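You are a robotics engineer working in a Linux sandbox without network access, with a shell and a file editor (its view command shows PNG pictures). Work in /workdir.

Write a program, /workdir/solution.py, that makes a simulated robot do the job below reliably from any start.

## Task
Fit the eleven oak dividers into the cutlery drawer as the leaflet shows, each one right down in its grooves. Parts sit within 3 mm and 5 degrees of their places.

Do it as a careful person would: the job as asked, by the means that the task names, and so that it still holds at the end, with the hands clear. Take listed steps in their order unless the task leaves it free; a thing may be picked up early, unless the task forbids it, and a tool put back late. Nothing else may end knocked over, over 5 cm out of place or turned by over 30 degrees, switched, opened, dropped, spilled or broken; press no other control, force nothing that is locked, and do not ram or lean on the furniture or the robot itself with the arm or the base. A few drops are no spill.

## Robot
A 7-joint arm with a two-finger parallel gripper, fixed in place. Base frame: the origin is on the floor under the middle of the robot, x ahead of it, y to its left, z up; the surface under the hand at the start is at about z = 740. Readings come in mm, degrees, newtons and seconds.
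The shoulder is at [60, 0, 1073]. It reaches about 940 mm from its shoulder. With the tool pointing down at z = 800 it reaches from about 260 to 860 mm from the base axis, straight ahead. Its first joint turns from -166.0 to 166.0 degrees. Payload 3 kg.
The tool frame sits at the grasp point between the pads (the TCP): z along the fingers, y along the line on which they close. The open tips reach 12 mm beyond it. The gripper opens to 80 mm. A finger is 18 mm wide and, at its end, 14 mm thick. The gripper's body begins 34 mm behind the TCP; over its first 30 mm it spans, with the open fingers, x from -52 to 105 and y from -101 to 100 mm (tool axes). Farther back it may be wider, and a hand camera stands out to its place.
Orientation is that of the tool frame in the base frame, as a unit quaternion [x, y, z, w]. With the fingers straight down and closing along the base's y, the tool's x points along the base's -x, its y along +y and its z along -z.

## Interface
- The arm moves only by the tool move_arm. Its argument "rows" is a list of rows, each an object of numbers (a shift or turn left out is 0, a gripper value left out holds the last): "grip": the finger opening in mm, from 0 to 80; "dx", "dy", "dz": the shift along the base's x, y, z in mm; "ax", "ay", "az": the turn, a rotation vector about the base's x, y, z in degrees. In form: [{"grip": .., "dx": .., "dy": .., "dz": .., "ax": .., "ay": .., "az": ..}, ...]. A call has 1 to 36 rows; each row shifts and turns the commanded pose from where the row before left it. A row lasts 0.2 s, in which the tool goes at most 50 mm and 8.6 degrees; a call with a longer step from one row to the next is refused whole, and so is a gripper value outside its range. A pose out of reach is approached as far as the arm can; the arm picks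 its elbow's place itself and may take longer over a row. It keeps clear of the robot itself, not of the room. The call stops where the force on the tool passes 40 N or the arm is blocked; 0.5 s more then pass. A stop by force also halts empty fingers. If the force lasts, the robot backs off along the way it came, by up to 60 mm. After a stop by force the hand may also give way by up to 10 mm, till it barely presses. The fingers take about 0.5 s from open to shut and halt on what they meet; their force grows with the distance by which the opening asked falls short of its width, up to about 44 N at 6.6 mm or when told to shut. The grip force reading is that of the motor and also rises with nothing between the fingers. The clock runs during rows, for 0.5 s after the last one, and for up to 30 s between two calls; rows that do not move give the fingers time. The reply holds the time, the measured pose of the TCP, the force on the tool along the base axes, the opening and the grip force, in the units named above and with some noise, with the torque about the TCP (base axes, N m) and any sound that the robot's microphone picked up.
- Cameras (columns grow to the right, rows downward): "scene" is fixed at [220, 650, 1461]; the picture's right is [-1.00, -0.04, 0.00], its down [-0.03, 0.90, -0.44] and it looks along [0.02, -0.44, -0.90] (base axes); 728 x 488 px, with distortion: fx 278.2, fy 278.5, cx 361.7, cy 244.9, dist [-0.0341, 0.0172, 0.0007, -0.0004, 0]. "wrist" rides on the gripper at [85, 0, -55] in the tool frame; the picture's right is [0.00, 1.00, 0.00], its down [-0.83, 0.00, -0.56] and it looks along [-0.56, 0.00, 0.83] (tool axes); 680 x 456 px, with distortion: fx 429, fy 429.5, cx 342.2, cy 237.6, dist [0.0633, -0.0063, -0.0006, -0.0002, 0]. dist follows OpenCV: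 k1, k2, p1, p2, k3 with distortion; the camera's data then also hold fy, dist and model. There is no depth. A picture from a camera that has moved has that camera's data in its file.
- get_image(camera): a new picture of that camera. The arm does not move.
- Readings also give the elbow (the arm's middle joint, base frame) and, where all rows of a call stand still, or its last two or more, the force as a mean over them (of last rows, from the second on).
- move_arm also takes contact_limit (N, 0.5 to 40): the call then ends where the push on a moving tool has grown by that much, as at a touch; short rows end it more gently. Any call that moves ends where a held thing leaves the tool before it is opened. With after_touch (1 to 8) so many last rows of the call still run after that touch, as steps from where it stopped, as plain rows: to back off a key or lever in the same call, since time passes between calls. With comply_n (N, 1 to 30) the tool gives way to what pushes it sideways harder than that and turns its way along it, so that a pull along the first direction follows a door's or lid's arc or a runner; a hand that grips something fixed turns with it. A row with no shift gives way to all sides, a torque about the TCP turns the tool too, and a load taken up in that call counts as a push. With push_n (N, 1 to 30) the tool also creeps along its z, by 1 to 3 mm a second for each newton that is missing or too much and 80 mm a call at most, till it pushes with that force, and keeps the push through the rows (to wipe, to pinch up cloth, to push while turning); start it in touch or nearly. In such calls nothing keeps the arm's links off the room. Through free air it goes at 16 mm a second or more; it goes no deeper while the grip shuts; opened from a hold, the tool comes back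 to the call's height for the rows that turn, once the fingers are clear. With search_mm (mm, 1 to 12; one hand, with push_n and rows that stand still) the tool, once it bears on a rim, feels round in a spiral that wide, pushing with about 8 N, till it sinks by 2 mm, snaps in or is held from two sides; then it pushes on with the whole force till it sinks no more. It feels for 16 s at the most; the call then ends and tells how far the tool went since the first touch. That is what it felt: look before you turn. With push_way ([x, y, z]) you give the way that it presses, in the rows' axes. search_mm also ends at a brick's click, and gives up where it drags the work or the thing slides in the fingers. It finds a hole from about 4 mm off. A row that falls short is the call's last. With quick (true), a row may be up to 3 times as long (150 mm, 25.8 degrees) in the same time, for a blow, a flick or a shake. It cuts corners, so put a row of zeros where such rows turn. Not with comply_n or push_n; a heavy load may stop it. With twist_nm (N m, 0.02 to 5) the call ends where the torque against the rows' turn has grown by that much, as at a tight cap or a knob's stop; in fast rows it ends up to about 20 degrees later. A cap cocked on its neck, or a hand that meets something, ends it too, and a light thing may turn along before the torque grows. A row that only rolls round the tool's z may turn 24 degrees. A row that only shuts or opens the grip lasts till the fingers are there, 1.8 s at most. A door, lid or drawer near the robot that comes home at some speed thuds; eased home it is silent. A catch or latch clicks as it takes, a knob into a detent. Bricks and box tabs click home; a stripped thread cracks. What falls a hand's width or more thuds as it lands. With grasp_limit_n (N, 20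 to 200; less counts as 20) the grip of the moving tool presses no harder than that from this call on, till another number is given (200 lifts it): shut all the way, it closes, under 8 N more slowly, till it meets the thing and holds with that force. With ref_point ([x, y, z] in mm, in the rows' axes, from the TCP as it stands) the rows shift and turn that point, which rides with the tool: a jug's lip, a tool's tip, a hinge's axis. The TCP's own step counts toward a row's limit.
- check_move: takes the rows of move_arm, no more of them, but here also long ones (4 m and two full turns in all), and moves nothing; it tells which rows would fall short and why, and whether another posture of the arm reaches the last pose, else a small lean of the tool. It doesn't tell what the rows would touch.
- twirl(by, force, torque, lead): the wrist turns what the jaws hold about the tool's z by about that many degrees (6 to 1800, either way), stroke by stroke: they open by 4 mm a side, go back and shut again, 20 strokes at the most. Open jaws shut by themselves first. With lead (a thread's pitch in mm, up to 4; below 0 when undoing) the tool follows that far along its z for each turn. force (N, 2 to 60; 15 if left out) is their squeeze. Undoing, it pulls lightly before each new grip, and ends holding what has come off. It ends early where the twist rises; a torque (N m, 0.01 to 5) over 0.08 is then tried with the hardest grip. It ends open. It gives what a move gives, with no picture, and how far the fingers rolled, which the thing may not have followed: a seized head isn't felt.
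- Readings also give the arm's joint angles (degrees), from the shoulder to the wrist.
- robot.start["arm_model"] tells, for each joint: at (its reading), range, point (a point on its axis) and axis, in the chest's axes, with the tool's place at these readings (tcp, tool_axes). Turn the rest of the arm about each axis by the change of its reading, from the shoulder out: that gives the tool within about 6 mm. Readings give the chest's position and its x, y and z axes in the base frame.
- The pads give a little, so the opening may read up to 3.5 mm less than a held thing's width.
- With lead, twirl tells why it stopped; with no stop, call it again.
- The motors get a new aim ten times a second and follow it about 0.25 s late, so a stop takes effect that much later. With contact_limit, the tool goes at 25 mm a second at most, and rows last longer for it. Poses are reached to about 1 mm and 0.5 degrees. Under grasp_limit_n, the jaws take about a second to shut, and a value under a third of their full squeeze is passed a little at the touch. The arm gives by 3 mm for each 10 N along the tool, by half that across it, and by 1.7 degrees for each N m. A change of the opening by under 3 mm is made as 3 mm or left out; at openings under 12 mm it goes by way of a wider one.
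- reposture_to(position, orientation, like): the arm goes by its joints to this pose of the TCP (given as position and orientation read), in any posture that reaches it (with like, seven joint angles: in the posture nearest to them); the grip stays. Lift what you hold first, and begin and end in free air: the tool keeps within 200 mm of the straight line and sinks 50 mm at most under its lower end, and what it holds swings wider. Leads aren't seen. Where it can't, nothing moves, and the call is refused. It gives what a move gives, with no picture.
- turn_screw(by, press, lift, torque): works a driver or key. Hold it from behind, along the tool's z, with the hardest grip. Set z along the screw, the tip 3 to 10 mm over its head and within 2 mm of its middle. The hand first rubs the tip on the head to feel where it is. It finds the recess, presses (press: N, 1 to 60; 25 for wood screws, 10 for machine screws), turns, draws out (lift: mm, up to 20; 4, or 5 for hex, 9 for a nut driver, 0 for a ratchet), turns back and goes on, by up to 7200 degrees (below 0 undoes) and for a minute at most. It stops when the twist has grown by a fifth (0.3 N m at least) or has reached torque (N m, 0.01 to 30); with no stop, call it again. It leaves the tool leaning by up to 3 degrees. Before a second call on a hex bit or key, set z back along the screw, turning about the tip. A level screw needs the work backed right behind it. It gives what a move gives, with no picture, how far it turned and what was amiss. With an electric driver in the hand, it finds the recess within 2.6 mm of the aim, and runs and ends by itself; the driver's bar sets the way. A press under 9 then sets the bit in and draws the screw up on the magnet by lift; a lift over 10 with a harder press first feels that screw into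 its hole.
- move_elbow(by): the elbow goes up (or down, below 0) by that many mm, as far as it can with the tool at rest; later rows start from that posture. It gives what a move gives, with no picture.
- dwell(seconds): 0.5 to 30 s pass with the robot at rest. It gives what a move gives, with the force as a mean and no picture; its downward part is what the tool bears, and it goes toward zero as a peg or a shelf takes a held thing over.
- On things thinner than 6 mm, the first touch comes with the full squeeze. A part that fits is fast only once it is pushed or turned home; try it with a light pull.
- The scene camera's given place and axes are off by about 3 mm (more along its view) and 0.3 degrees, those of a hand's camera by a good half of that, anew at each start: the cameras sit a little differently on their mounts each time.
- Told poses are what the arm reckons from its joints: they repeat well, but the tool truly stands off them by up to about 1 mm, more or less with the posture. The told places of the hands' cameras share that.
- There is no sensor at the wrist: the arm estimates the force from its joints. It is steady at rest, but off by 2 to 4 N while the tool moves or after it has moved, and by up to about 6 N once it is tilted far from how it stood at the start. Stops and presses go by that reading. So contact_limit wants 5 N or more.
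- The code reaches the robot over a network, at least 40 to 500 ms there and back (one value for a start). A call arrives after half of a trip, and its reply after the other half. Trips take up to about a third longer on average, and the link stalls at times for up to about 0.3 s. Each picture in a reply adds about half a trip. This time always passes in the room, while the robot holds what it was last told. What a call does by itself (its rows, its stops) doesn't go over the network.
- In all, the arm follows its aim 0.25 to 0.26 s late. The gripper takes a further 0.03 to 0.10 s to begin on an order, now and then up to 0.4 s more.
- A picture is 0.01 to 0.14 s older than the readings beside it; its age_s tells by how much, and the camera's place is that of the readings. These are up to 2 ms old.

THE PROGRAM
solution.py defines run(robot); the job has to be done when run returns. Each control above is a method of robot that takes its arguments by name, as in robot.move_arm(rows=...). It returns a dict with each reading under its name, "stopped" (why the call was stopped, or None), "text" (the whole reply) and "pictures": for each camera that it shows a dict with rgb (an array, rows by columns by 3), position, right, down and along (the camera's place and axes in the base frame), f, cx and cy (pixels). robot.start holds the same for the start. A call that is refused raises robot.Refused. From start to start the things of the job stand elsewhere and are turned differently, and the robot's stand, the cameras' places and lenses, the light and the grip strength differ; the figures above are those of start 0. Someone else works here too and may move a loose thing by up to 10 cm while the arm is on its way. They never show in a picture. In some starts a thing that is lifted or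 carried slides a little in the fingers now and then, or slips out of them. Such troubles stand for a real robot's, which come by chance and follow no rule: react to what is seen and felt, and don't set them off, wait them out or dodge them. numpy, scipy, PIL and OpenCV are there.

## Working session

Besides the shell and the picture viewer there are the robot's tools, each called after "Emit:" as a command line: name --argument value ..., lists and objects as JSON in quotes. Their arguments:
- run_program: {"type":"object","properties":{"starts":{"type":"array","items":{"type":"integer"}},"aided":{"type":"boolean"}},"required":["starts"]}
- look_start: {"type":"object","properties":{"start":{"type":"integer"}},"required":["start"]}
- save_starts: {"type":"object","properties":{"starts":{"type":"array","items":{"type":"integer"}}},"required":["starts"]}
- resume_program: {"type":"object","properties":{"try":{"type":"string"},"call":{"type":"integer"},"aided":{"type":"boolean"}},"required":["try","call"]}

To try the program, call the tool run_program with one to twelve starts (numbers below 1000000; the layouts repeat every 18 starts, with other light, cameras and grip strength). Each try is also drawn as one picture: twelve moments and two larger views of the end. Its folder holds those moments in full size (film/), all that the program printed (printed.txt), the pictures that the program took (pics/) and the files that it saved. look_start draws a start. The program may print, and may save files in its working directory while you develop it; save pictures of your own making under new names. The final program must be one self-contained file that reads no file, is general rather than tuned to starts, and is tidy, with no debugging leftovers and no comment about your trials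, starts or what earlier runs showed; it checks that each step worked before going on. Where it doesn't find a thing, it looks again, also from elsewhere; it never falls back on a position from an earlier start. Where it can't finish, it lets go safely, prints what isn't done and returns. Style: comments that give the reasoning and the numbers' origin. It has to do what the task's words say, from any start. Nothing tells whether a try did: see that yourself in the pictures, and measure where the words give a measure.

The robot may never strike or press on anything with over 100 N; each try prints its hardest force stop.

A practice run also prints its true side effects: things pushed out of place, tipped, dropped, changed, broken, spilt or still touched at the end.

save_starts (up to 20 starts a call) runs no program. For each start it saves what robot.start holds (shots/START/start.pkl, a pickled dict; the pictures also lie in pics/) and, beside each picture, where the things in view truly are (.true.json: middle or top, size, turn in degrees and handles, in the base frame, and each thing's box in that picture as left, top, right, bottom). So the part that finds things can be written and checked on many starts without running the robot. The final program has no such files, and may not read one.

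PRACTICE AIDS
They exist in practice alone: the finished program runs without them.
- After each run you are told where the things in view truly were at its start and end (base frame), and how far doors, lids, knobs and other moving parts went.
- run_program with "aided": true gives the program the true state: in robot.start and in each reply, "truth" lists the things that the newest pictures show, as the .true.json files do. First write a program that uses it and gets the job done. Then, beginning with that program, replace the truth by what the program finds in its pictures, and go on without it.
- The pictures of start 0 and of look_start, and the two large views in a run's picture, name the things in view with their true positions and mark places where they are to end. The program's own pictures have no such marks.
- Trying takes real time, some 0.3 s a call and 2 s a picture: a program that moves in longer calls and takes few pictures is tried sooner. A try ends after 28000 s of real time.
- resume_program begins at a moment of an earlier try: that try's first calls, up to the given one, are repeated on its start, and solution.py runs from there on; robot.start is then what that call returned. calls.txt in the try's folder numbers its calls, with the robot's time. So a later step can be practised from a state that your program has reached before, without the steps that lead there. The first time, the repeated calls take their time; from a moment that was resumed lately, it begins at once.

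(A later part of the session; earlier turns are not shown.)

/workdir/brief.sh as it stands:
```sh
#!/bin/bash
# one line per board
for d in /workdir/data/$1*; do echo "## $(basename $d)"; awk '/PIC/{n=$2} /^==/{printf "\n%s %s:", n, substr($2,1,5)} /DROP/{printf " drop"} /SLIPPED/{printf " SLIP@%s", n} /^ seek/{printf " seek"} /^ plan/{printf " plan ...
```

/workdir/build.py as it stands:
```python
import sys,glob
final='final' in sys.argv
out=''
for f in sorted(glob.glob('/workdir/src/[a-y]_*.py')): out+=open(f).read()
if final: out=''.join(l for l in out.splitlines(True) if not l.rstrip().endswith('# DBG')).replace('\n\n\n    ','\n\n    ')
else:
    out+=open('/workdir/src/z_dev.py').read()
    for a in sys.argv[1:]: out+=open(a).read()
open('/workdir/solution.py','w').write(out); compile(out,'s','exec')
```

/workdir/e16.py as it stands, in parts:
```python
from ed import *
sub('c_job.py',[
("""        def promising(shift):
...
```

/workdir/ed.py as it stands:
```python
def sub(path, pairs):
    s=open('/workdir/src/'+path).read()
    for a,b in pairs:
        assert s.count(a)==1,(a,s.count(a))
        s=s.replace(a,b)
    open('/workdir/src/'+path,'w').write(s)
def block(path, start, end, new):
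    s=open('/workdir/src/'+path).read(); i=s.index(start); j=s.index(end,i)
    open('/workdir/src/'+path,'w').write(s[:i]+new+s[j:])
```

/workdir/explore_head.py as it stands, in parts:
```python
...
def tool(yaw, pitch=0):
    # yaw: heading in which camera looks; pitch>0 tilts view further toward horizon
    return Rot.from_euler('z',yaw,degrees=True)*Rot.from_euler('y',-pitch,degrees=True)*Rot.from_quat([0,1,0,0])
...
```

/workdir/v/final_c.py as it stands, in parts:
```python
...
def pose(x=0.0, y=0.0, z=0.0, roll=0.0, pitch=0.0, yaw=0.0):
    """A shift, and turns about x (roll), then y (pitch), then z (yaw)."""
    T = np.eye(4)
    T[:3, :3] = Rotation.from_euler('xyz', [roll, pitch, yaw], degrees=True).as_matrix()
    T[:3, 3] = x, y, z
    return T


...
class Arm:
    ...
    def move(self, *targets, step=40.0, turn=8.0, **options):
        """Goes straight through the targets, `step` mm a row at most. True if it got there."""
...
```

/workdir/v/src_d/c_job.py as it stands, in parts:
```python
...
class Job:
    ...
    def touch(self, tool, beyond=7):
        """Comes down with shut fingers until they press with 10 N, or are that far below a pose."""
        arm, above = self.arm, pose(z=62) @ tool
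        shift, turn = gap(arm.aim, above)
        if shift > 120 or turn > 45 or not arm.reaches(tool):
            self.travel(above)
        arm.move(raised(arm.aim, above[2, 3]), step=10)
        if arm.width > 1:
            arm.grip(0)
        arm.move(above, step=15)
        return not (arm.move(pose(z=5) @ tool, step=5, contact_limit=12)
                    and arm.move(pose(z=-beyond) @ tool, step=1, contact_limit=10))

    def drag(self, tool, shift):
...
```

```bash
cd /workdir && awk '/^==/{n++} n==2' data/050_start161/log.txt | grep -n -A14 -m1 -B6 "^ press" | cut -c1-250; awk '/^==/{n++} n==2' data/050_start161/log.txt | grep -E "^ (seek|press)" | cut -c1-230; echo ------; awk '/^==/{n++} n==8' data/050_start159/log.txt | awk '/PIC/{p=$2} /^ (seek|plan|SLIP|press|confirm|find)|grip/{print p, $0}' | cut -c1-250
```

```text
46-  mv 4 e [0.67 -0.19 -0.09 0.01 -0.17 -0.01] F [-0.30 -0.40 1.10] M (0.14 -0.11 0.04) w 19.50 j (41 25 -8 121 7 34 -25) t 196.70 
47-  mv 3 e [0.37 -0.23 -0.13 0.06 0.03 0.10] F [1.70 0.20 0.10] M (0.04 0.12 0.13) w 19.50 j (44 22 -11 121 8 37 -25) t 198.40 
48-  grip 0 0.00 29.00 F [1.80 0.50 0.00]
49-  mv 5 e [0.42 0.21 -0.03 0.07 0.39 -0.05] F [-2.30 -0.60 -0.30] M (0.08 -0.27 0.00) w 0.00 j (52 31 -15 108 -3 40 -12) t 201.80 
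50-  mv 12 e [1.02 0.21 0.97 0.07 0.39 -0.05] F [0.80 0.30 -0.50] M (0.08 -0.01 0.11) w 0.00 j (50 37 -14 107 -2 35 -12) t 205.30 
51-  mv 12 e [0.82 0.51 6.07 -0.14 -0.23 -0.03] F [-1.10 -0.90 8.00] M (0.00 -0.07 0.09) w 0.00 j (51 38 -14 107 -3 34 -11) t 208.70 
52: press 28 -0.93 False [-1.10 -0.90 8.00]
53-  mv 6 e [0.12 -0.09 0.27 -0.24 -0.02 -0.05] F [-1.00 0.00 0.30] M (0.00 -0.19 0.07) w 0.00 j (51 31 -14 108 -4 40 -11) t 210.90 
54-  mv 13 e [0.82 -0.31 0.69 -0.15 0.05 -0.04] F [-0.50 -1.80 -2.30] M (0.27 -0.14 -0.03) w 0.00 j (62 -15 -8 135 -3 60 3) t 214.60 
55-  PIC 21 dtool [-0.17 -0.12 -0.23 0.03 -0.24 -0.07]
56- confirm drawer [410.27 472.92 806.35 0.00 0.00 -37.18] 0.99 (0.99 536) (0.99 597) 0.91
57-  mv 14 e [0.11 0.01 0.76 -0.00 0.00 0.29] F [-0.80 -1.00 0.00] M (0.08 -0.03 0.01) w 0.00 j (41 2 -26 131 1 48 5) t 219.50 
58-  PIC 22 dtool [-0.11 -0.12 0.02 -0.06 -0.11 -0.03]
59- confirm stand of lengthwise boards [636.76 153.82 794.65 0.00 0.00 9.69] 0.91 (0.93 817) (0.79 146) 0.84
60-  mv 18 e [-0.13 -0.64 0.47 -0.00 -0.16 -0.01] F [0.70 -0.70 0.90] M (0.03 0.07 -0.03) w 0.00 j (41 8 -16 120 3 52 -66) t 225.00 
61-  PIC 23 dtool [-0.00 0.06 -0.37 0.01 -0.01 0.01]
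62-  mv 18 e [0.38 0.37 -0.16 0.05 -0.26 0.24] F [-3.10 -1.20 0.00] M (0.18 -0.13 0.11) w 0.00 j (50 27 -20 84 7 92 -5) t 230.30 
63-  PIC 24 dtool [-0.42 0.03 0.05 -0.02 -0.05 -0.03]
64-  mv 18 e [0.11 -0.02 0.11 0.00 0.00 0.24] F [1.60 0.10 -1.30] M (0.10 0.07 0.10) w 0.00 j (64 9 -22 119 4 53 60) t 235.60 
65-  PIC 25 dtool [-0.06 -0.17 -0.34 0.06 -0.16 -0.07]
66-  mv 16 e [-0.58 -0.30 -0.00 0.18 0.12 -0.10] F [0.50 0.80 0.00] M (-0.11 -0.01 0.07) w 0.00 j (59 -6 -25 145 -4 29 3) t 240.30 
 press 28 -0.93 False [-1.10 -0.90 8.00]
 seek 4 (([203.83 0.68 -5.31 0.49 -0.17 90.08] 850 0.59 -3.59) ([199.80 0.84 10.62 -4.27 0.37 90.05] 639 0.51 -3.63) ([203.51 -0.89 -55.44 -179.32 0.07 89.89] 572 0.47 -3.52))
 seek 4 (([203.66 0.69 -5.39 0.16 0.08 89.98] 740 0.60 -3.72) ([203.56 -0.18 -55.40 -179.85 0.06 89.97] 700 0.51 -4.23) ([206.76 0.95 5.99 9.94 0.67 90.29] 501 0.37 -1.27))
 seek 4 (([-175.83 -17.19 50.61 -170.77 39.88 104.07] 334 0.34 -2.04) ([-176.36 17.92 86.37 9.95 39.84 104.23] 360 0.29 -0.72) ([-173.67 -25.27 57.39 -167.70 39.80 103.68] 293 0.32 -6.38))
 seek 4 (([204.02 0.03 -56.39 -179.53 0.07 -90.02] 824 0.70 -4.37) ([203.61 -0.04 -6.38 -0.47 -0.08 89.99] 820 0.69 -4.37) ([204.18 -1.34 -56.51 179.21 0.05 89.95] 455 0.61 -3.07))
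 press 28 -0.50 True [-1.40 -0.40 0.70]
------
   grip 20.00 20.00 0.00 F [-1.00 1.80 -1.00]
51   grip 0 9.60 20.00 F [-1.30 1.30 1.10]
51  SLIPPED [-450.57 -190.43 13.39 -0.02 -0.00 -56.04]
51   grip 20.00 20.00 0.10 F [-1.20 0.60 0.50]
52  confirm drawer [408.39 365.84 806.17 0.00 0.00 131.27] 0.93 (0.94 813) (0.92 1134) 0.94
53  confirm stand of lengthwise boards [801.36 165.71 794.27 0.00 0.00 75.15] 0.77 (0.74 540) (0.90 148) 0.86
57  seek 4 ()
61  seek 4 (([-442.96 -200.65 6.68 -35.23 0.44 -55.94] 447 0.50 -3.22) ([-443.41 -199.94 6.73 -35.23 0.36 -55.89] 437 0.49 -3.18) ([-467.79 -215.51 -34.24 144.77 0.55 -56.01] 453 0.45 -3.27))
65  seek 4 (([-452.80 -189.62 -11.98 7.02 0.08 124.43] 320 0.63 0.33) ([-452.80 -189.64 -11.99 7.05 0.09 124.42] 319 0.63 0.36) ([-458.05 -193.41 -61.83 -172.85 0.10 124.36] 304 0.56 0.62))
69  seek 4 (([18.00 -302.24 -57.48 128.12 -9.33 -4.54] 261 0.65 0.85) ([-27.23 -218.88 -2.35 78.86 -39.53 74.93] 294 0.42 -7.72) ([-142.87 51.23 8.42 -93.80 45.80 174.68] 263 0.35 -1.29))
73  seek 4 (([207.47 29.20 5.54 81.81 -0.13 -90.08] 370 0.35 -3.23) ([256.95 29.54 -1.75 -98.32 -0.04 -90.08] 343 0.32 -3.26) ([257.55 27.07 5.63 86.49 -0.10 89.98] 322 0.30 -2.74))
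73  plan 10.00 True [-15.60 0.00 -4.00 0.00 -0.00 0.00] tilt 21.24 rest False
73   grip 19.00 20.00 0.00 F [-1.10 1.00 0.70]
73   grip 0 0.00 16.10 F [-0.60 2.30 0.60]
73   grip 20.00 19.80 0.10 F [-3.00 -0.40 4.80]
74  confirm drawer [408.22 365.79 806.19 0.00 0.00 131.27] 0.94 (0.96 813) (0.92 1132) 0.94
75  confirm stand of lengthwise boards [801.37 165.40 794.32 0.00 0.00 75.15] 0.76 (0.73 542) (0.87 148) 0.86
79  seek 4 (([-452.44 -188.64 -9.76 29.34 -0.09 123.96] 534 0.57 -0.75) ([-472.62 -202.26 -53.16 -150.69 0.01 124.01] 560 0.54 -1.03) ([-475.98 -196.80 -52.87 -150.83 -0.23 124.03] 537 0.52 -1.03))
83  seek 4 (([-446.06 -197.87 7.20 32.74 0.07 123.98] 407 0.44 -3.57) ([-447.08 -196.40 7.23 -32.62 -0.01 -56.06] 402 0.45 -3.65) ([-442.44 -203.24 7.25 -32.67 -0.04 -56.02] 394 0.44 -3.62))
87  seek 4 (([-453.17 -189.73 -12.27 6.82 0.21 124.17] 318 0.62 0.17) ([-453.20 -189.92 -12.41 -6.80 -0.29 -55.77] 317 0.62 0.35) ([-457.91 -193.84 -62.25 173.21 -0.38 -55.68] 301 0.55 0.62))
91  seek 4 (([-73.28 -199.62 -8.87 -100.55 -39.44 74.77] 318 0.45 -8.73) ([-27.79 -219.65 -3.17 79.39 -39.50 74.79] 297 0.42 -7.27) ([-189.40 24.67 -29.04 -165.76 -1.61 89.87] 282 0.36 -4.90))
95  seek 4 (([207.40 28.66 5.81 82.09 0.11 -90.04] 387 0.37 -3.59) ([257.23 28.00 6.33 -86.40 0.31 -90.04] 313 0.29 -3.08) ([257.17 28.32 6.26 -86.60 0.30 -89.97] 312 0.29 -3.19))
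95  plan 10.00 False [-61.60 -0.00 1.00 0.00 -0.00 180.00] tilt 15.34 rest ([-233.00 38.00 87.00 0.00 0.00 90.00] 0.00)
95   grip 19.00 20.00 0.10 F [-2.00 1.40 1.00]
95   grip 0 9.60 20.00 F [1.00 0.70 4.20]
95   grip 19.00 19.50 0.20 F [-0.10 2.00 1.60]
96  confirm drawer [408.15 365.98 806.47 0.00 0.00 131.28] 0.91 (0.96 812) (0.88 1132) 0.94
100  seek 4 (([-231.58 38.26 87.16 -0.33 -0.04 -90.40] 678 0.87 -5.10) ([-231.58 38.26 87.16 0.33 0.05 89.60] 677 0.87 -5.10) ([-231.58 38.26 87.16 0.33 0.05 89.61] 677 0.87 -5.10))
100  plan 10.00 True [-15.60 0.00 -4.00 0.00 -0.00 0.00] tilt 0.34 rest False
100   grip 19.00 19.50 0.10 F [-1.00 1.40 -0.10]
100   grip 0 9.60 20.00 F [-0.90 1.20 1.10]
104   grip 20.00 19.60 0.00 F [-1.00 2.00 0.70]
104   grip 0 0.00 16.40 F [-1.20 0.70 -0.50]
104  press 0 0.81 True [-0.50 0.70 0.80]
```

```bash
cd /workdir && python - <<'EOF'
from ed import *
sub('c_job.py',[
('''        """Comes down with shut fingers until they press with 10 N, or are that far below a pose."""
''','''        """Comes down with shut fingers, at most that far below a pose. True if they press on something."""
'''),
('''        return not (arm.move(pose(z=5) @ tool, step=5, contact_limit=12)
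                    and arm.move(pose(z=-beyond) @ tool, step=1, contact_limit=10))
''','''        free = (arm.move(pose(z=5) @ tool, step=5, contact_limit=12)
                and arm.move(pose(z=-beyond) @ tool, step=1, contact_limit=10))
        # The force reading may be off by 4 N, but 10 N also show in the arm's giving way by 3 mm.
        return not free or arm.tool[2, 3] - arm.aim[2, 3] > 3
''')])
EOF
python build.py
```

```text
(no output)
```

Emit:
run_program --starts '[165,166,167,168,169,170,171,172,174,175,176,177]'

```text
start 165: the program ran to its end; ended at 973 s after 423 calls; force stops 0; side effects: none; picture: runs/051_start165/film.png
truly, at the start (base frame, mm): drawer carcass middle [474.0, 261.0, 792.0], turned -38.0 degrees; end liner middle [218.0, 598.0, 771.0], turned 64.0 degrees; end liner middle [307.0, 555.0, 771.0], turned 64.0 degrees; grooved divider middle [247.0, 583.0, 771.0], turned 64.0 degrees; three-slot divider middle [188.0, 612.0, 771.0], turned 64.0 degrees; three-slot divider middle [277.0, 569.0, 771.0], turned 64.0 degrees; two-slot divider middle [792.0, 143.0, 771.0], turned 30.0 degrees; two-slot divider middle [825.0, 85.0, 771.0], turned 30.0 degrees; two-slot divider middle [858.0, 28.0, 771.0], turned 30.0 degrees; plain divider middle [808.0, 114.0, 771.0], turned 30.0 degrees; plain divider middle [841.0, 57.0, 771.0], turned 30.0 degrees; plain divider middle [875.0, 0.0, 771.0], turned 30.0 degrees
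truly, at the end (base frame, mm): drawer carcass middle [473.0, 262.0, 792.0], turned -38.0 degrees; end liner middle [648.0, 125.0, 777.0], turned 52.0 degrees; end liner middle [328.0, 377.0, 777.0], turned -128.0 degrees; grooved divider middle [514.0, 230.0, 777.0], turned 52.0 degrees; three-slot divider middle [603.0, 160.0, 777.0], turned 52.0 degrees; three-slot divider middle [559.0, 195.0, 777.0], turned 52.0 degrees; two-slot divider middle [580.0, 177.0, 777.0], turned 142.0 degrees; two-slot divider middle [546.0, 133.0, 777.0], turned -38.0 degrees; two-slot divider middle [615.0, 221.0, 777.0], turned 142.0 degrees; plain divider middle [421.0, 303.0, 777.0], turned 142.0 degrees; plain divider middle [386.0, 259.0, 777.0], turned 142.0 degrees; plain divider middle [455.0, 347.0, 777.0], turned 142.0 degrees

start 166: the program ran to its end; ended at 770 s after 372 calls; force stops 0; side effects: none; picture: runs/051_start166/film.png
truly, at the start (base frame, mm): drawer carcass middle [359.0, 361.0, 792.0], turned -46.0 degrees; end liner middle [61.0, 671.0, 771.0], turned 34.0 degrees; end liner middle [116.0, 588.0, 771.0], turned 34.0 degrees; grooved divider middle [79.0, 643.0, 771.0], turned 34.0 degrees; three-slot divider middle [43.0, 698.0, 771.0], turned 34.0 degrees; three-slot divider middle [98.0, 616.0, 771.0], turned 34.0 degrees; two-slot divider middle [587.0, 168.0, 771.0], turned 38.0 degrees; two-slot divider middle [628.0, 116.0, 771.0], turned 38.0 degrees; two-slot divider middle [668.0, 64.0, 771.0], turned 38.0 degrees; plain divider middle [607.0, 142.0, 771.0], turned 38.0 degrees; plain divider middle [648.0, 90.0, 771.0], turned 38.0 degrees; plain divider middle [689.0, 38.0, 771.0], turned 38.0 degrees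; slotted stand middle [79.0, 643.0, 749.0], turned -56.0 degrees
truly, at the end (base frame, mm): drawer carcass middle [358.0, 361.0, 792.0], turned -46.0 degrees; end liner middle [514.0, 202.0, 777.0], turned 44.0 degrees; end liner middle [229.0, 493.0, 777.0], turned -136.0 degrees; grooved divider middle [395.0, 324.0, 777.0], turned 44.0 degrees; three-slot divider middle [474.0, 243.0, 777.0], turned 44.0 degrees; three-slot divider middle [434.0, 283.0, 777.0], turned 44.0 degrees; two-slot divider middle [454.0, 263.0, 777.0], turned 134.0 degrees; two-slot divider middle [414.0, 224.0, 777.0], turned 134.0 degrees; two-slot divider middle [494.0, 302.0, 777.0], turned 134.0 degrees; plain divider middle [312.0, 408.0, 777.0], turned 134.0 degrees; plain divider middle [272.0, 369.0, 777.0], turned 134.0 degrees; plain divider middle [352.0, 447.0, 777.0], turned 134.0 degrees; leaflet middle [555.0, 610.0, 873.0], turned -38.0 degrees; slotted stand middle [79.0, 643.0, 749.0], turned -56.0 degrees

start 167: the program ran to its end; ended at 690 s after 383 calls; force stops 0; side effects: none; picture: runs/051_start167/film.png
truly, at the start (base frame, mm): drawer carcass middle [517.0, 443.0, 792.0], turned -46.0 degrees; end liner middle [189.0, 733.0, 771.0], turned 64.0 degrees; end liner middle [278.0, 690.0, 771.0], turned 64.0 degrees; grooved divider middle [219.0, 719.0, 771.0], turned 64.0 degrees; three-slot divider middle [159.0, 747.0, 771.0], turned 64.0 degrees; three-slot divider middle [248.0, 704.0, 771.0], turned 64.0 degrees; two-slot divider middle [695.0, 210.0, 771.0], turned 50.0 degrees; two-slot divider middle [745.0, 167.0, 771.0], turned 50.0 degrees; two-slot divider middle [795.0, 124.0, 771.0], turned 50.0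 degrees; plain divider middle [720.0, 188.0, 771.0], turned 50.0 degrees; plain divider middle [770.0, 145.0, 771.0], turned 50.0 degrees; plain divider middle [821.0, 103.0, 771.0], turned 50.0 degrees
truly, at the end (base frame, mm): drawer carcass middle [516.0, 444.0, 792.0], turned -46.0 degrees; end liner middle [670.0, 283.0, 777.0], turned 44.0 degrees; end liner middle [388.0, 578.0, 777.0], turned -136.0 degrees; grooved divider middle [551.0, 406.0, 777.0], turned 44.0 degrees; three-slot divider middle [630.0, 324.0, 777.0], turned 44.0 degrees; three-slot divider middle [592.0, 365.0, 777.0], turned 44.0 degrees; two-slot divider middle [611.0, 345.0, 777.0], turned 134.0 degrees; two-slot divider middle [570.0, 306.0, 777.0], turned 134.0 degrees; two-slot divider middle [651.0, 383.0, 777.0], turned 134.0 degrees; plain divider middle [470.0, 492.0, 777.0], turned 134.0 degrees; plain divider middle [429.0, 453.0, 777.0], turned 134.0 degrees; plain divider middle [510.0, 531.0, 777.0], turned 134.0 degrees; slotted stand middle [758.0, 156.0, 749.0], turned -40.0 degrees

start 168: the program ran to its end; ended at 824 s after 379 calls; force stops 0; side effects: none; picture: runs/051_start168/film.png
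truly, at the start (base frame, mm): drawer carcass middle [447.0, 289.0, 792.0], turned -45.0 degrees; end liner middle [178.0, 589.0, 771.0], turned 50.0 degrees; end liner middle [253.0, 524.0, 771.0], turned 50.0 degrees; grooved divider middle [203.0, 567.0, 771.0], turned 50.0 degrees; three-slot divider middle [153.0, 610.0, 771.0], turned 50.0 degrees; three-slot divider middle [228.0, 546.0, 771.0], turned 50.0 degrees; two-slot divider middle [707.0, 108.0, 771.0], turned 67.0 degrees; two-slot divider middle [767.0, 82.0, 771.0], turned 67.0 degrees; two-slot divider middle [828.0, 56.0, 771.0], turned 67.0 degrees; plain divider middle [737.0, 95.0, 771.0], turned 67.0 degrees; plain divider middle [798.0, 69.0, 771.0], turned 67.0 degrees; plain divider middle [859.0, 43.0, 771.0], turned 67.0 degrees
truly, at the end (base frame, mm): drawer carcass middle [446.0, 290.0, 792.0], turned -45.0 degrees; end liner middle [604.0, 133.0, 777.0], turned 45.0 degrees; end liner middle [315.0, 420.0, 777.0], turned -135.0 degrees; grooved divider middle [484.0, 253.0, 777.0], turned 45.0 degrees; three-slot divider middle [563.0, 173.0, 777.0], turned 45.0 degrees; three-slot divider middle [523.0, 213.0, 777.0], turned 45.0 degrees; two-slot divider middle [543.0, 193.0, 777.0], turned 135.0 degrees; two-slot divider middle [504.0, 153.0, 777.0], turned 135.0 degrees; two-slot divider middle [583.0, 232.0, 777.0], turned 135.0 degrees; plain divider middle [399.0, 337.0, 777.0], turned 135.0 degrees; plain divider middle [360.0, 296.0, 777.0], turned 135.0 degrees; plain divider middle [439.0, 376.0, 777.0], turned 135.0 degrees

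start 169: the program ran to its end; ended at 840 s after 427 calls; force stops 0; side effects: none; picture: runs/051_start169/film.png
truly, at the start (base frame, mm): drawer carcass middle [401.0, 419.0, 792.0], turned -38.0 degrees; end liner middle [124.0, 733.0, 771.0], turned 31.0 degrees; end liner middle [174.0, 648.0, 771.0], turned 31.0 degrees; grooved divider middle [140.0, 705.0, 771.0], turned 31.0 degrees; three-slot divider middle [107.0, 762.0, 771.0], turned 31.0 degrees; three-slot divider middle [157.0, 676.0, 771.0], turned 31.0 degrees; two-slot divider middle [601.0, 157.0, 771.0], turned 66.0 degrees; two-slot divider middle [662.0, 130.0, 771.0], turned 66.0 degrees; two-slot divider middle [722.0, 104.0, 771.0], turned 66.0 degrees; plain divider middle [632.0, 144.0, 771.0], turned 66.0 degrees; plain divider middle [692.0, 117.0, 771.0], turned 66.0 degrees; plain divider middle [752.0, 90.0, 771.0], turned 66.0 degrees
truly, at the end (base frame, mm): drawer carcass middle [400.0, 420.0, 792.0], turned -38.0 degrees; end liner middle [574.0, 282.0, 777.0], turned 52.0 degrees; end liner middle [255.0, 534.0, 777.0], turned -128.0 degrees; grooved divider middle [441.0, 387.0, 777.0], turned 52.0 degrees; three-slot divider middle [529.0, 318.0, 777.0], turned 52.0 degrees; three-slot divider middle [485.0, 353.0, 777.0], turned 52.0 degrees; two-slot divider middle [508.0, 335.0, 777.0], turned 142.0 degrees; two-slot divider middle [473.0, 291.0, 777.0], turned 142.0 degrees; two-slot divider middle [542.0, 379.0, 777.0], turned 142.0 degrees; plain divider middle [348.0, 460.0, 777.0], turned 142.0 degrees; plain divider middle [313.0, 416.0, 777.0], turned 142.0 degrees; plain divider middle [382.0, 504.0, 777.0], turned 142.0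 degrees

start 170: the program ran to its end; ended at 911 s after 399 calls; force stops 0; side effects: none; picture: runs/051_start170/film.png
truly, at the start (base frame, mm): drawer carcass middle [392.0, 411.0, 792.0], turned -46.0 degrees; end liner middle [81.0, 702.0, 771.0], turned 59.0 degrees; end liner middle [166.0, 651.0, 771.0], turned 59.0 degrees; grooved divider middle [109.0, 685.0, 771.0], turned 59.0 degrees; three-slot divider middle [53.0, 719.0, 771.0], turned 59.0 degrees; three-slot divider middle [138.0, 668.0, 771.0], turned 59.0 degrees; two-slot divider middle [656.0, 252.0, 771.0], turned 49.0 degrees; two-slot divider middle [705.0, 208.0, 771.0], turned 49.0 degrees; two-slot divider middle [755.0, 164.0, 771.0], turned 49.0 degrees; plain divider middle [681.0, 230.0, 771.0], turned 49.0 degrees; plain divider middle [730.0, 186.0, 771.0], turned 49.0 degrees; plain divider middle [780.0, 143.0, 771.0], turned 49.0 degrees; slotted stand middle [718.0, 197.0, 749.0], turned -41.0 degrees
truly, at the end (base frame, mm): drawer carcass middle [391.0, 412.0, 792.0], turned -46.0 degrees; end liner middle [546.0, 253.0, 777.0], turned 44.0 degrees; end liner middle [261.0, 544.0, 777.0], turned -136.0 degrees; grooved divider middle [427.0, 374.0, 777.0], turned 44.0 degrees; three-slot divider middle [506.0, 294.0, 777.0], turned 44.0 degrees; three-slot divider middle [467.0, 334.0, 777.0], turned 44.0 degrees; two-slot divider middle [487.0, 314.0, 777.0], turned 134.0 degrees; two-slot divider middle [447.0, 274.0, 777.0], turned 134.0 degrees; two-slot divider middle [527.0, 353.0, 777.0], turned 134.0 degrees; plain divider middle [344.0, 460.0, 777.0], turned 134.0 degrees; plain divider middle [304.0, 420.0, 777.0], turned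 134.0 degrees; plain divider middle [384.0, 498.0, 777.0], turned 134.0 degrees

start 171: the program ran to its end; ended at 758 s after 381 calls; force stops 0; side effects: none; picture: runs/051_start171/film.png
truly, at the start (base frame, mm): drawer carcass middle [448.0, 265.0, 792.0], turned -48.0 degrees; end liner middle [211.0, 607.0, 771.0], turned 33.0 degrees; end liner middle [265.0, 524.0, 771.0], turned 33.0 degrees; grooved divider middle [229.0, 579.0, 771.0], turned 33.0 degrees; three-slot divider middle [192.0, 634.0, 771.0], turned 33.0 degrees; three-slot divider middle [247.0, 552.0, 771.0], turned 33.0 degrees; two-slot divider middle [759.0, 162.0, 771.0], turned 54.0 degrees; two-slot divider middle [813.0, 124.0, 771.0], turned 54.0 degrees; two-slot divider middle [866.0, 85.0, 771.0], turned 54.0 degrees; plain divider middle [786.0, 143.0, 771.0], turned 54.0 degrees; plain divider middle [840.0, 104.0, 771.0], turned 54.0 degrees; plain divider middle [893.0, 66.0, 771.0], turned 54.0 degrees
truly, at the end (base frame, mm): drawer carcass middle [447.0, 266.0, 792.0], turned -48.0 degrees; end liner middle [595.0, 100.0, 777.0], turned 42.0 degrees; end liner middle [324.0, 404.0, 777.0], turned -138.0 degrees; grooved divider middle [482.0, 227.0, 777.0], turned 42.0 degrees; three-slot divider middle [557.0, 143.0, 777.0], turned 42.0 degrees; three-slot divider middle [520.0, 184.0, 777.0], turned 42.0 degrees; two-slot divider middle [538.0, 163.0, 777.0], turned 132.0 degrees; two-slot divider middle [497.0, 126.0, 777.0], turned 132.0 degrees; two-slot divider middle [580.0, 200.0, 777.0], turned 132.0 degrees; plain divider middle [402.0, 315.0, 777.0], turned 132.0 degrees; plain divider middle [361.0, 278.0, 777.0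], turned 132.0 degrees; plain divider middle [444.0, 353.0, 777.0], turned 132.0 degrees

start 172: the program ran to its end; ended at 774 s after 379 calls; force stops 0; side effects: none; picture: runs/051_start172/film.png
truly, at the start (base frame, mm): drawer carcass middle [466.0, 474.0, 792.0], turned 142.0 degrees; end liner middle [231.0, 798.0, 771.0], turned 41.0 degrees; end liner middle [295.0, 723.0, 771.0], turned 41.0 degrees; grooved divider middle [252.0, 773.0, 771.0], turned 41.0 degrees; three-slot divider middle [210.0, 823.0, 771.0], turned 41.0 degrees; three-slot divider middle [274.0, 748.0, 771.0], turned 41.0 degrees; two-slot divider middle [632.0, 199.0, 771.0], turned 38.0 degrees; two-slot divider middle [672.0, 147.0, 771.0], turned 38.0 degrees; two-slot divider middle [713.0, 94.0, 771.0], turned 38.0 degrees; plain divider middle [652.0, 173.0, 771.0], turned 38.0 degrees; plain divider middle [692.0, 121.0, 771.0], turned 38.0 degrees; plain divider middle [733.0, 68.0, 771.0], turned 38.0 degrees
truly, at the end (base frame, mm): drawer carcass middle [467.0, 473.0, 792.0], turned 142.0 degrees; end liner middle [292.0, 610.0, 777.0], turned -128.0 degrees; end liner middle [613.0, 359.0, 777.0], turned 52.0 degrees; grooved divider middle [426.0, 505.0, 777.0], turned 52.0 degrees; three-slot divider middle [337.0, 575.0, 777.0], turned 52.0 degrees; three-slot divider middle [381.0, 541.0, 777.0], turned 52.0 degrees; two-slot divider middle [359.0, 558.0, 777.0], turned 142.0 degrees; two-slot divider middle [393.0, 602.0, 777.0], turned 142.0 degrees; two-slot divider middle [325.0, 513.0, 777.0], turned 142.0 degrees; plain divider middle [520.0, 432.0, 777.0], turned 142.0 degrees; plain divider middle [553.0, 476.0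, 777.0], turned 142.0 degrees; plain divider middle [485.0, 388.0, 777.0], turned 142.0 degrees

start 174: the program ran to its end; ended at 1064 s after 490 calls; force stops 0; side effects: none; picture: runs/051_start174/film.png
truly, at the start (base frame, mm): drawer carcass middle [475.0, 416.0, 792.0], turned -47.0 degrees; end liner middle [184.0, 738.0, 771.0], turned 44.0 degrees; end liner middle [253.0, 667.0, 771.0], turned 44.0 degrees; grooved divider middle [207.0, 714.0, 771.0], turned 44.0 degrees; three-slot divider middle [161.0, 762.0, 771.0], turned 44.0 degrees; three-slot divider middle [230.0, 690.0, 771.0], turned 44.0 degrees; two-slot divider middle [646.0, 107.0, 771.0], turned 61.0 degrees; two-slot divider middle [704.0, 75.0, 771.0], turned 61.0 degrees; two-slot divider middle [762.0, 43.0, 771.0], turned 61.0 degrees; plain divider middle [675.0, 91.0, 771.0], turned 61.0 degrees; plain divider middle [733.0, 59.0, 771.0], turned 61.0 degrees; plain divider middle [791.0, 27.0, 771.0], turned 61.0 degrees
truly, at the end (base frame, mm): drawer carcass middle [474.0, 417.0, 792.0], turned -47.0 degrees; end liner middle [625.0, 254.0, 777.0], turned 43.0 degrees; end liner middle [347.0, 552.0, 777.0], turned -137.0 degrees; grooved divider middle [509.0, 378.0, 777.0], turned -137.0 degrees; three-slot divider middle [586.0, 296.0, 777.0], turned 43.0 degrees; three-slot divider middle [548.0, 337.0, 777.0], turned 43.0 degrees; two-slot divider middle [567.0, 316.0, 777.0], turned -47.0 degrees; two-slot divider middle [526.0, 278.0, 777.0], turned 133.0 degrees; two-slot divider middle [608.0, 354.0, 777.0], turned 133.0 degrees; plain divider middle [428.0, 466.0, 777.0], turned 133.0 degrees; plain divider middle [387.0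, 428.0, 777.0], turned 133.0 degrees; plain divider middle [468.0, 504.0, 777.0], turned 133.0 degrees

start 175: the program ran to its end; ended at 797 s after 376 calls; force stops 0; side effects: none; picture: runs/051_start175/film.png
truly, at the start (base frame, mm): drawer carcass middle [414.0, 472.0, 792.0], turned -45.0 degrees; end liner middle [81.0, 769.0, 771.0], turned 30.0 degrees; end liner middle [130.0, 683.0, 771.0], turned 30.0 degrees; grooved divider middle [97.0, 740.0, 771.0], turned 30.0 degrees; three-slot divider middle [64.0, 797.0, 771.0], turned 30.0 degrees; three-slot divider middle [114.0, 711.0, 771.0], turned 30.0 degrees; two-slot divider middle [656.0, 264.0, 771.0], turned 24.0 degrees; two-slot divider middle [683.0, 203.0, 771.0], turned 24.0 degrees; two-slot divider middle [710.0, 143.0, 771.0], turned 24.0 degrees; plain divider middle [670.0, 234.0, 771.0], turned 24.0 degrees; plain divider middle [697.0, 173.0, 771.0], turned 24.0 degrees; plain divider middle [724.0, 113.0, 771.0], turned 24.0 degrees; slotted stand middle [690.0, 188.0, 749.0], turned -66.0 degrees
truly, at the end (base frame, mm): drawer carcass middle [414.0, 472.0, 792.0], turned -45.0 degrees; end liner middle [570.0, 314.0, 777.0], turned 45.0 degrees; end liner middle [284.0, 604.0, 777.0], turned -135.0 degrees; grooved divider middle [451.0, 435.0, 777.0], turned 45.0 degrees; three-slot divider middle [530.0, 355.0, 777.0], turned 45.0 degrees; three-slot divider middle [491.0, 395.0, 777.0], turned 45.0 degrees; two-slot divider middle [510.0, 375.0, 777.0], turned 135.0 degrees; two-slot divider middle [471.0, 335.0, 777.0], turned 135.0 degrees; two-slot divider middle [550.0, 414.0, 777.0], turned 134.0 degrees; plain divider middle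 [368.0, 519.0, 777.0], turned 135.0 degrees; plain divider middle [328.0, 480.0, 777.0], turned 135.0 degrees; plain divider middle [408.0, 559.0, 777.0], turned 135.0 degrees

start 176: the program ran to its end; ended at 733 s after 399 calls; force stops 0; side effects: none; picture: runs/051_start176/film.png
truly, at the start (base frame, mm): drawer carcass middle [392.0, 319.0, 792.0], turned 140.0 degrees; end liner middle [82.0, 629.0, 771.0], turned 15.0 degrees; end liner middle [106.0, 533.0, 771.0], turned 15.0 degrees; grooved divider middle [90.0, 597.0, 771.0], turned 15.0 degrees; three-slot divider middle [73.0, 661.0, 771.0], turned 15.0 degrees; three-slot divider middle [98.0, 565.0, 771.0], turned 15.0 degrees; two-slot divider middle [728.0, 213.0, 771.0], turned 35.0 degrees; two-slot divider middle [767.0, 160.0, 771.0], turned 35.0 degrees; two-slot divider middle [805.0, 106.0, 771.0], turned 35.0 degrees; plain divider middle [747.0, 186.0, 771.0], turned 35.0 degrees; plain divider middle [786.0, 133.0, 771.0], turned 35.0 degrees; plain divider middle [824.0, 79.0, 771.0], turned 35.0 degrees
truly, at the end (base frame, mm): drawer carcass middle [393.0, 318.0, 792.0], turned 140.0 degrees; end liner middle [223.0, 461.0, 777.0], turned -130.0 degrees; end liner middle [534.0, 198.0, 777.0], turned 50.0 degrees; grooved divider middle [354.0, 351.0, 777.0], turned 50.0 degrees; three-slot divider middle [267.0, 424.0, 777.0], turned 50.0 degrees; three-slot divider middle [310.0, 388.0, 777.0], turned 50.0 degrees; two-slot divider middle [288.0, 406.0, 777.0], turned 140.0 degrees; two-slot divider middle [324.0, 449.0, 777.0], turned 140.0 degrees; two-slot divider middle [252.0, 363.0, 777.0], turned 140.0 degrees; plain divider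 middle [444.0, 275.0, 777.0], turned 140.0 degrees; plain divider middle [480.0, 317.0, 777.0], turned 140.0 degrees; plain divider middle [408.0, 232.0, 777.0], turned 140.0 degrees; slotted stand middle [90.0, 597.0, 749.0], turned -75.0 degrees

start 177: the program ran to its end; ended at 732 s after 400 calls; force stops 0; side effects: none; picture: runs/051_start177/film.png
truly, at the start (base frame, mm): drawer carcass middle [419.0, 353.0, 792.0], turned 131.0 degrees; end liner middle [159.0, 651.0, 771.0], turned 30.0 degrees; end liner middle [209.0, 566.0, 771.0], turned 30.0 degrees; grooved divider middle [176.0, 623.0, 771.0], turned 30.0 degrees; three-slot divider middle [142.0, 680.0, 771.0], turned 30.0 degrees; three-slot divider middle [192.0, 594.0, 771.0], turned 30.0 degrees; two-slot divider middle [701.0, 193.0, 771.0], turned 75.0 degrees; two-slot divider middle [765.0, 176.0, 771.0], turned 75.0 degrees; two-slot divider middle [829.0, 159.0, 771.0], turned 75.0 degrees; plain divider middle [733.0, 185.0, 771.0], turned 75.0 degrees; plain divider middle [797.0, 168.0, 771.0], turned 75.0 degrees; plain divider middle [861.0, 150.0, 771.0], turned 75.0 degrees; leaflet middle [618.0, 566.0, 873.0], turned -47.0 degrees; slotted stand middle [176.0, 623.0, 749.0], turned -60.0 degrees
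truly, at the end (base frame, mm): drawer carcass middle [421.0, 352.0, 792.0], turned 131.0 degrees; end liner middle [274.0, 519.0, 777.0], turned -139.0 degrees; end liner middle [543.0, 213.0, 777.0], turned 41.0 degrees; grooved divider middle [386.0, 391.0, 777.0], turned 41.0 degrees; three-slot divider middle [312.0, 475.0, 777.0], turned 41.0 degrees; three-slot divider middle [349.0, 433.0, 777.0], turned 41.0 degrees; two-slot divider middle [330.0, 455.0, 777.0], turned 131.0 degrees; two-slot divider middle [372.0, 492.0, 777.0], turned 131.0 degrees; two-slot divider middle [288.0, 418.0, 777.0], turned 131.0 degrees; plain divider middle [465.0, 301.0, 777.0], turned 131.0 degrees; plain divider middle [506.0, 338.0, 777.0], turned 131.0 degrees; plain divider middle [423.0, 265.0, 777.0], turned 131.0 degrees; slotted stand middle [176.0, 623.0, 749.0], turned -60.0 degrees; leaflet middle [618.0, 566.0, 873.0], turned -47.0 degrees
```

```bash
cd /workdir; cp -r runs/051_* data/ && ./brief.sh 051 | sed -E 's/\|[0-9]+ [a-z-]+: p-?[0-9.]+(\||$)/|\1/g; s/\|[0-9]+ [a-z-]+: p-?[0-9.]+(\||$)/|\1/g; s/\|+/|/g; s/ FIND FIND FIND//' | cut -c1-420; python build.py final && cp solution.py v/final_d.py && awk 'length>112{print NR": "length}' solution.py; grep -c -E "LOG|KEEP|DBG|pickle|open\(" solution.py; python -c "import solution; print(solution.run)"
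```

```text
## 051_start165
|10 end: room32 p-0.8|40 two-s: SLIP@41 seek plan10L unw seek plan10F p0.4|70 plain: unw p1.7
## 051_start166
|
## 051_start167
|10 end: room8 p-0.1|
## 051_start168
|10 end: room31 p-1.8|
## 051_start169
|44 two-s: short@47 RETRY@47 short@47 p-0.1|61 plain: SLIP@62 unw seek plan50S unw seek plan10F p-0.3
## 051_start170
|10 end: room17 p-1.4|50 plain: SLIP@51 seek plan10F p-0.3|
## 051_start171
|10 end: room12 p-1.0|60 plain: p-0.1 unw
## 051_start172
|34 two-s: room39 p0.4|
## 051_start174
|19 groov: SLIP@20 seek plan12F SLIP@29 seek p0.9|48 two-s: SLIP@49 seek unw seek seek plan10L seek plan10F p0.2|74 two-s: LEAN p0.1|
## 051_start175
|
## 051_start176
|18 groov: unw p0.8|33 two-s: room16 p-0.2|59 plain: RETRY@63 p0.1 unw DOUBT p0.5
## 051_start177
|34 two-s: room21 p-0.5|60 plain: seek plan10F p-0.3
0
<function run at 0x7fdab2b5dd00>
```

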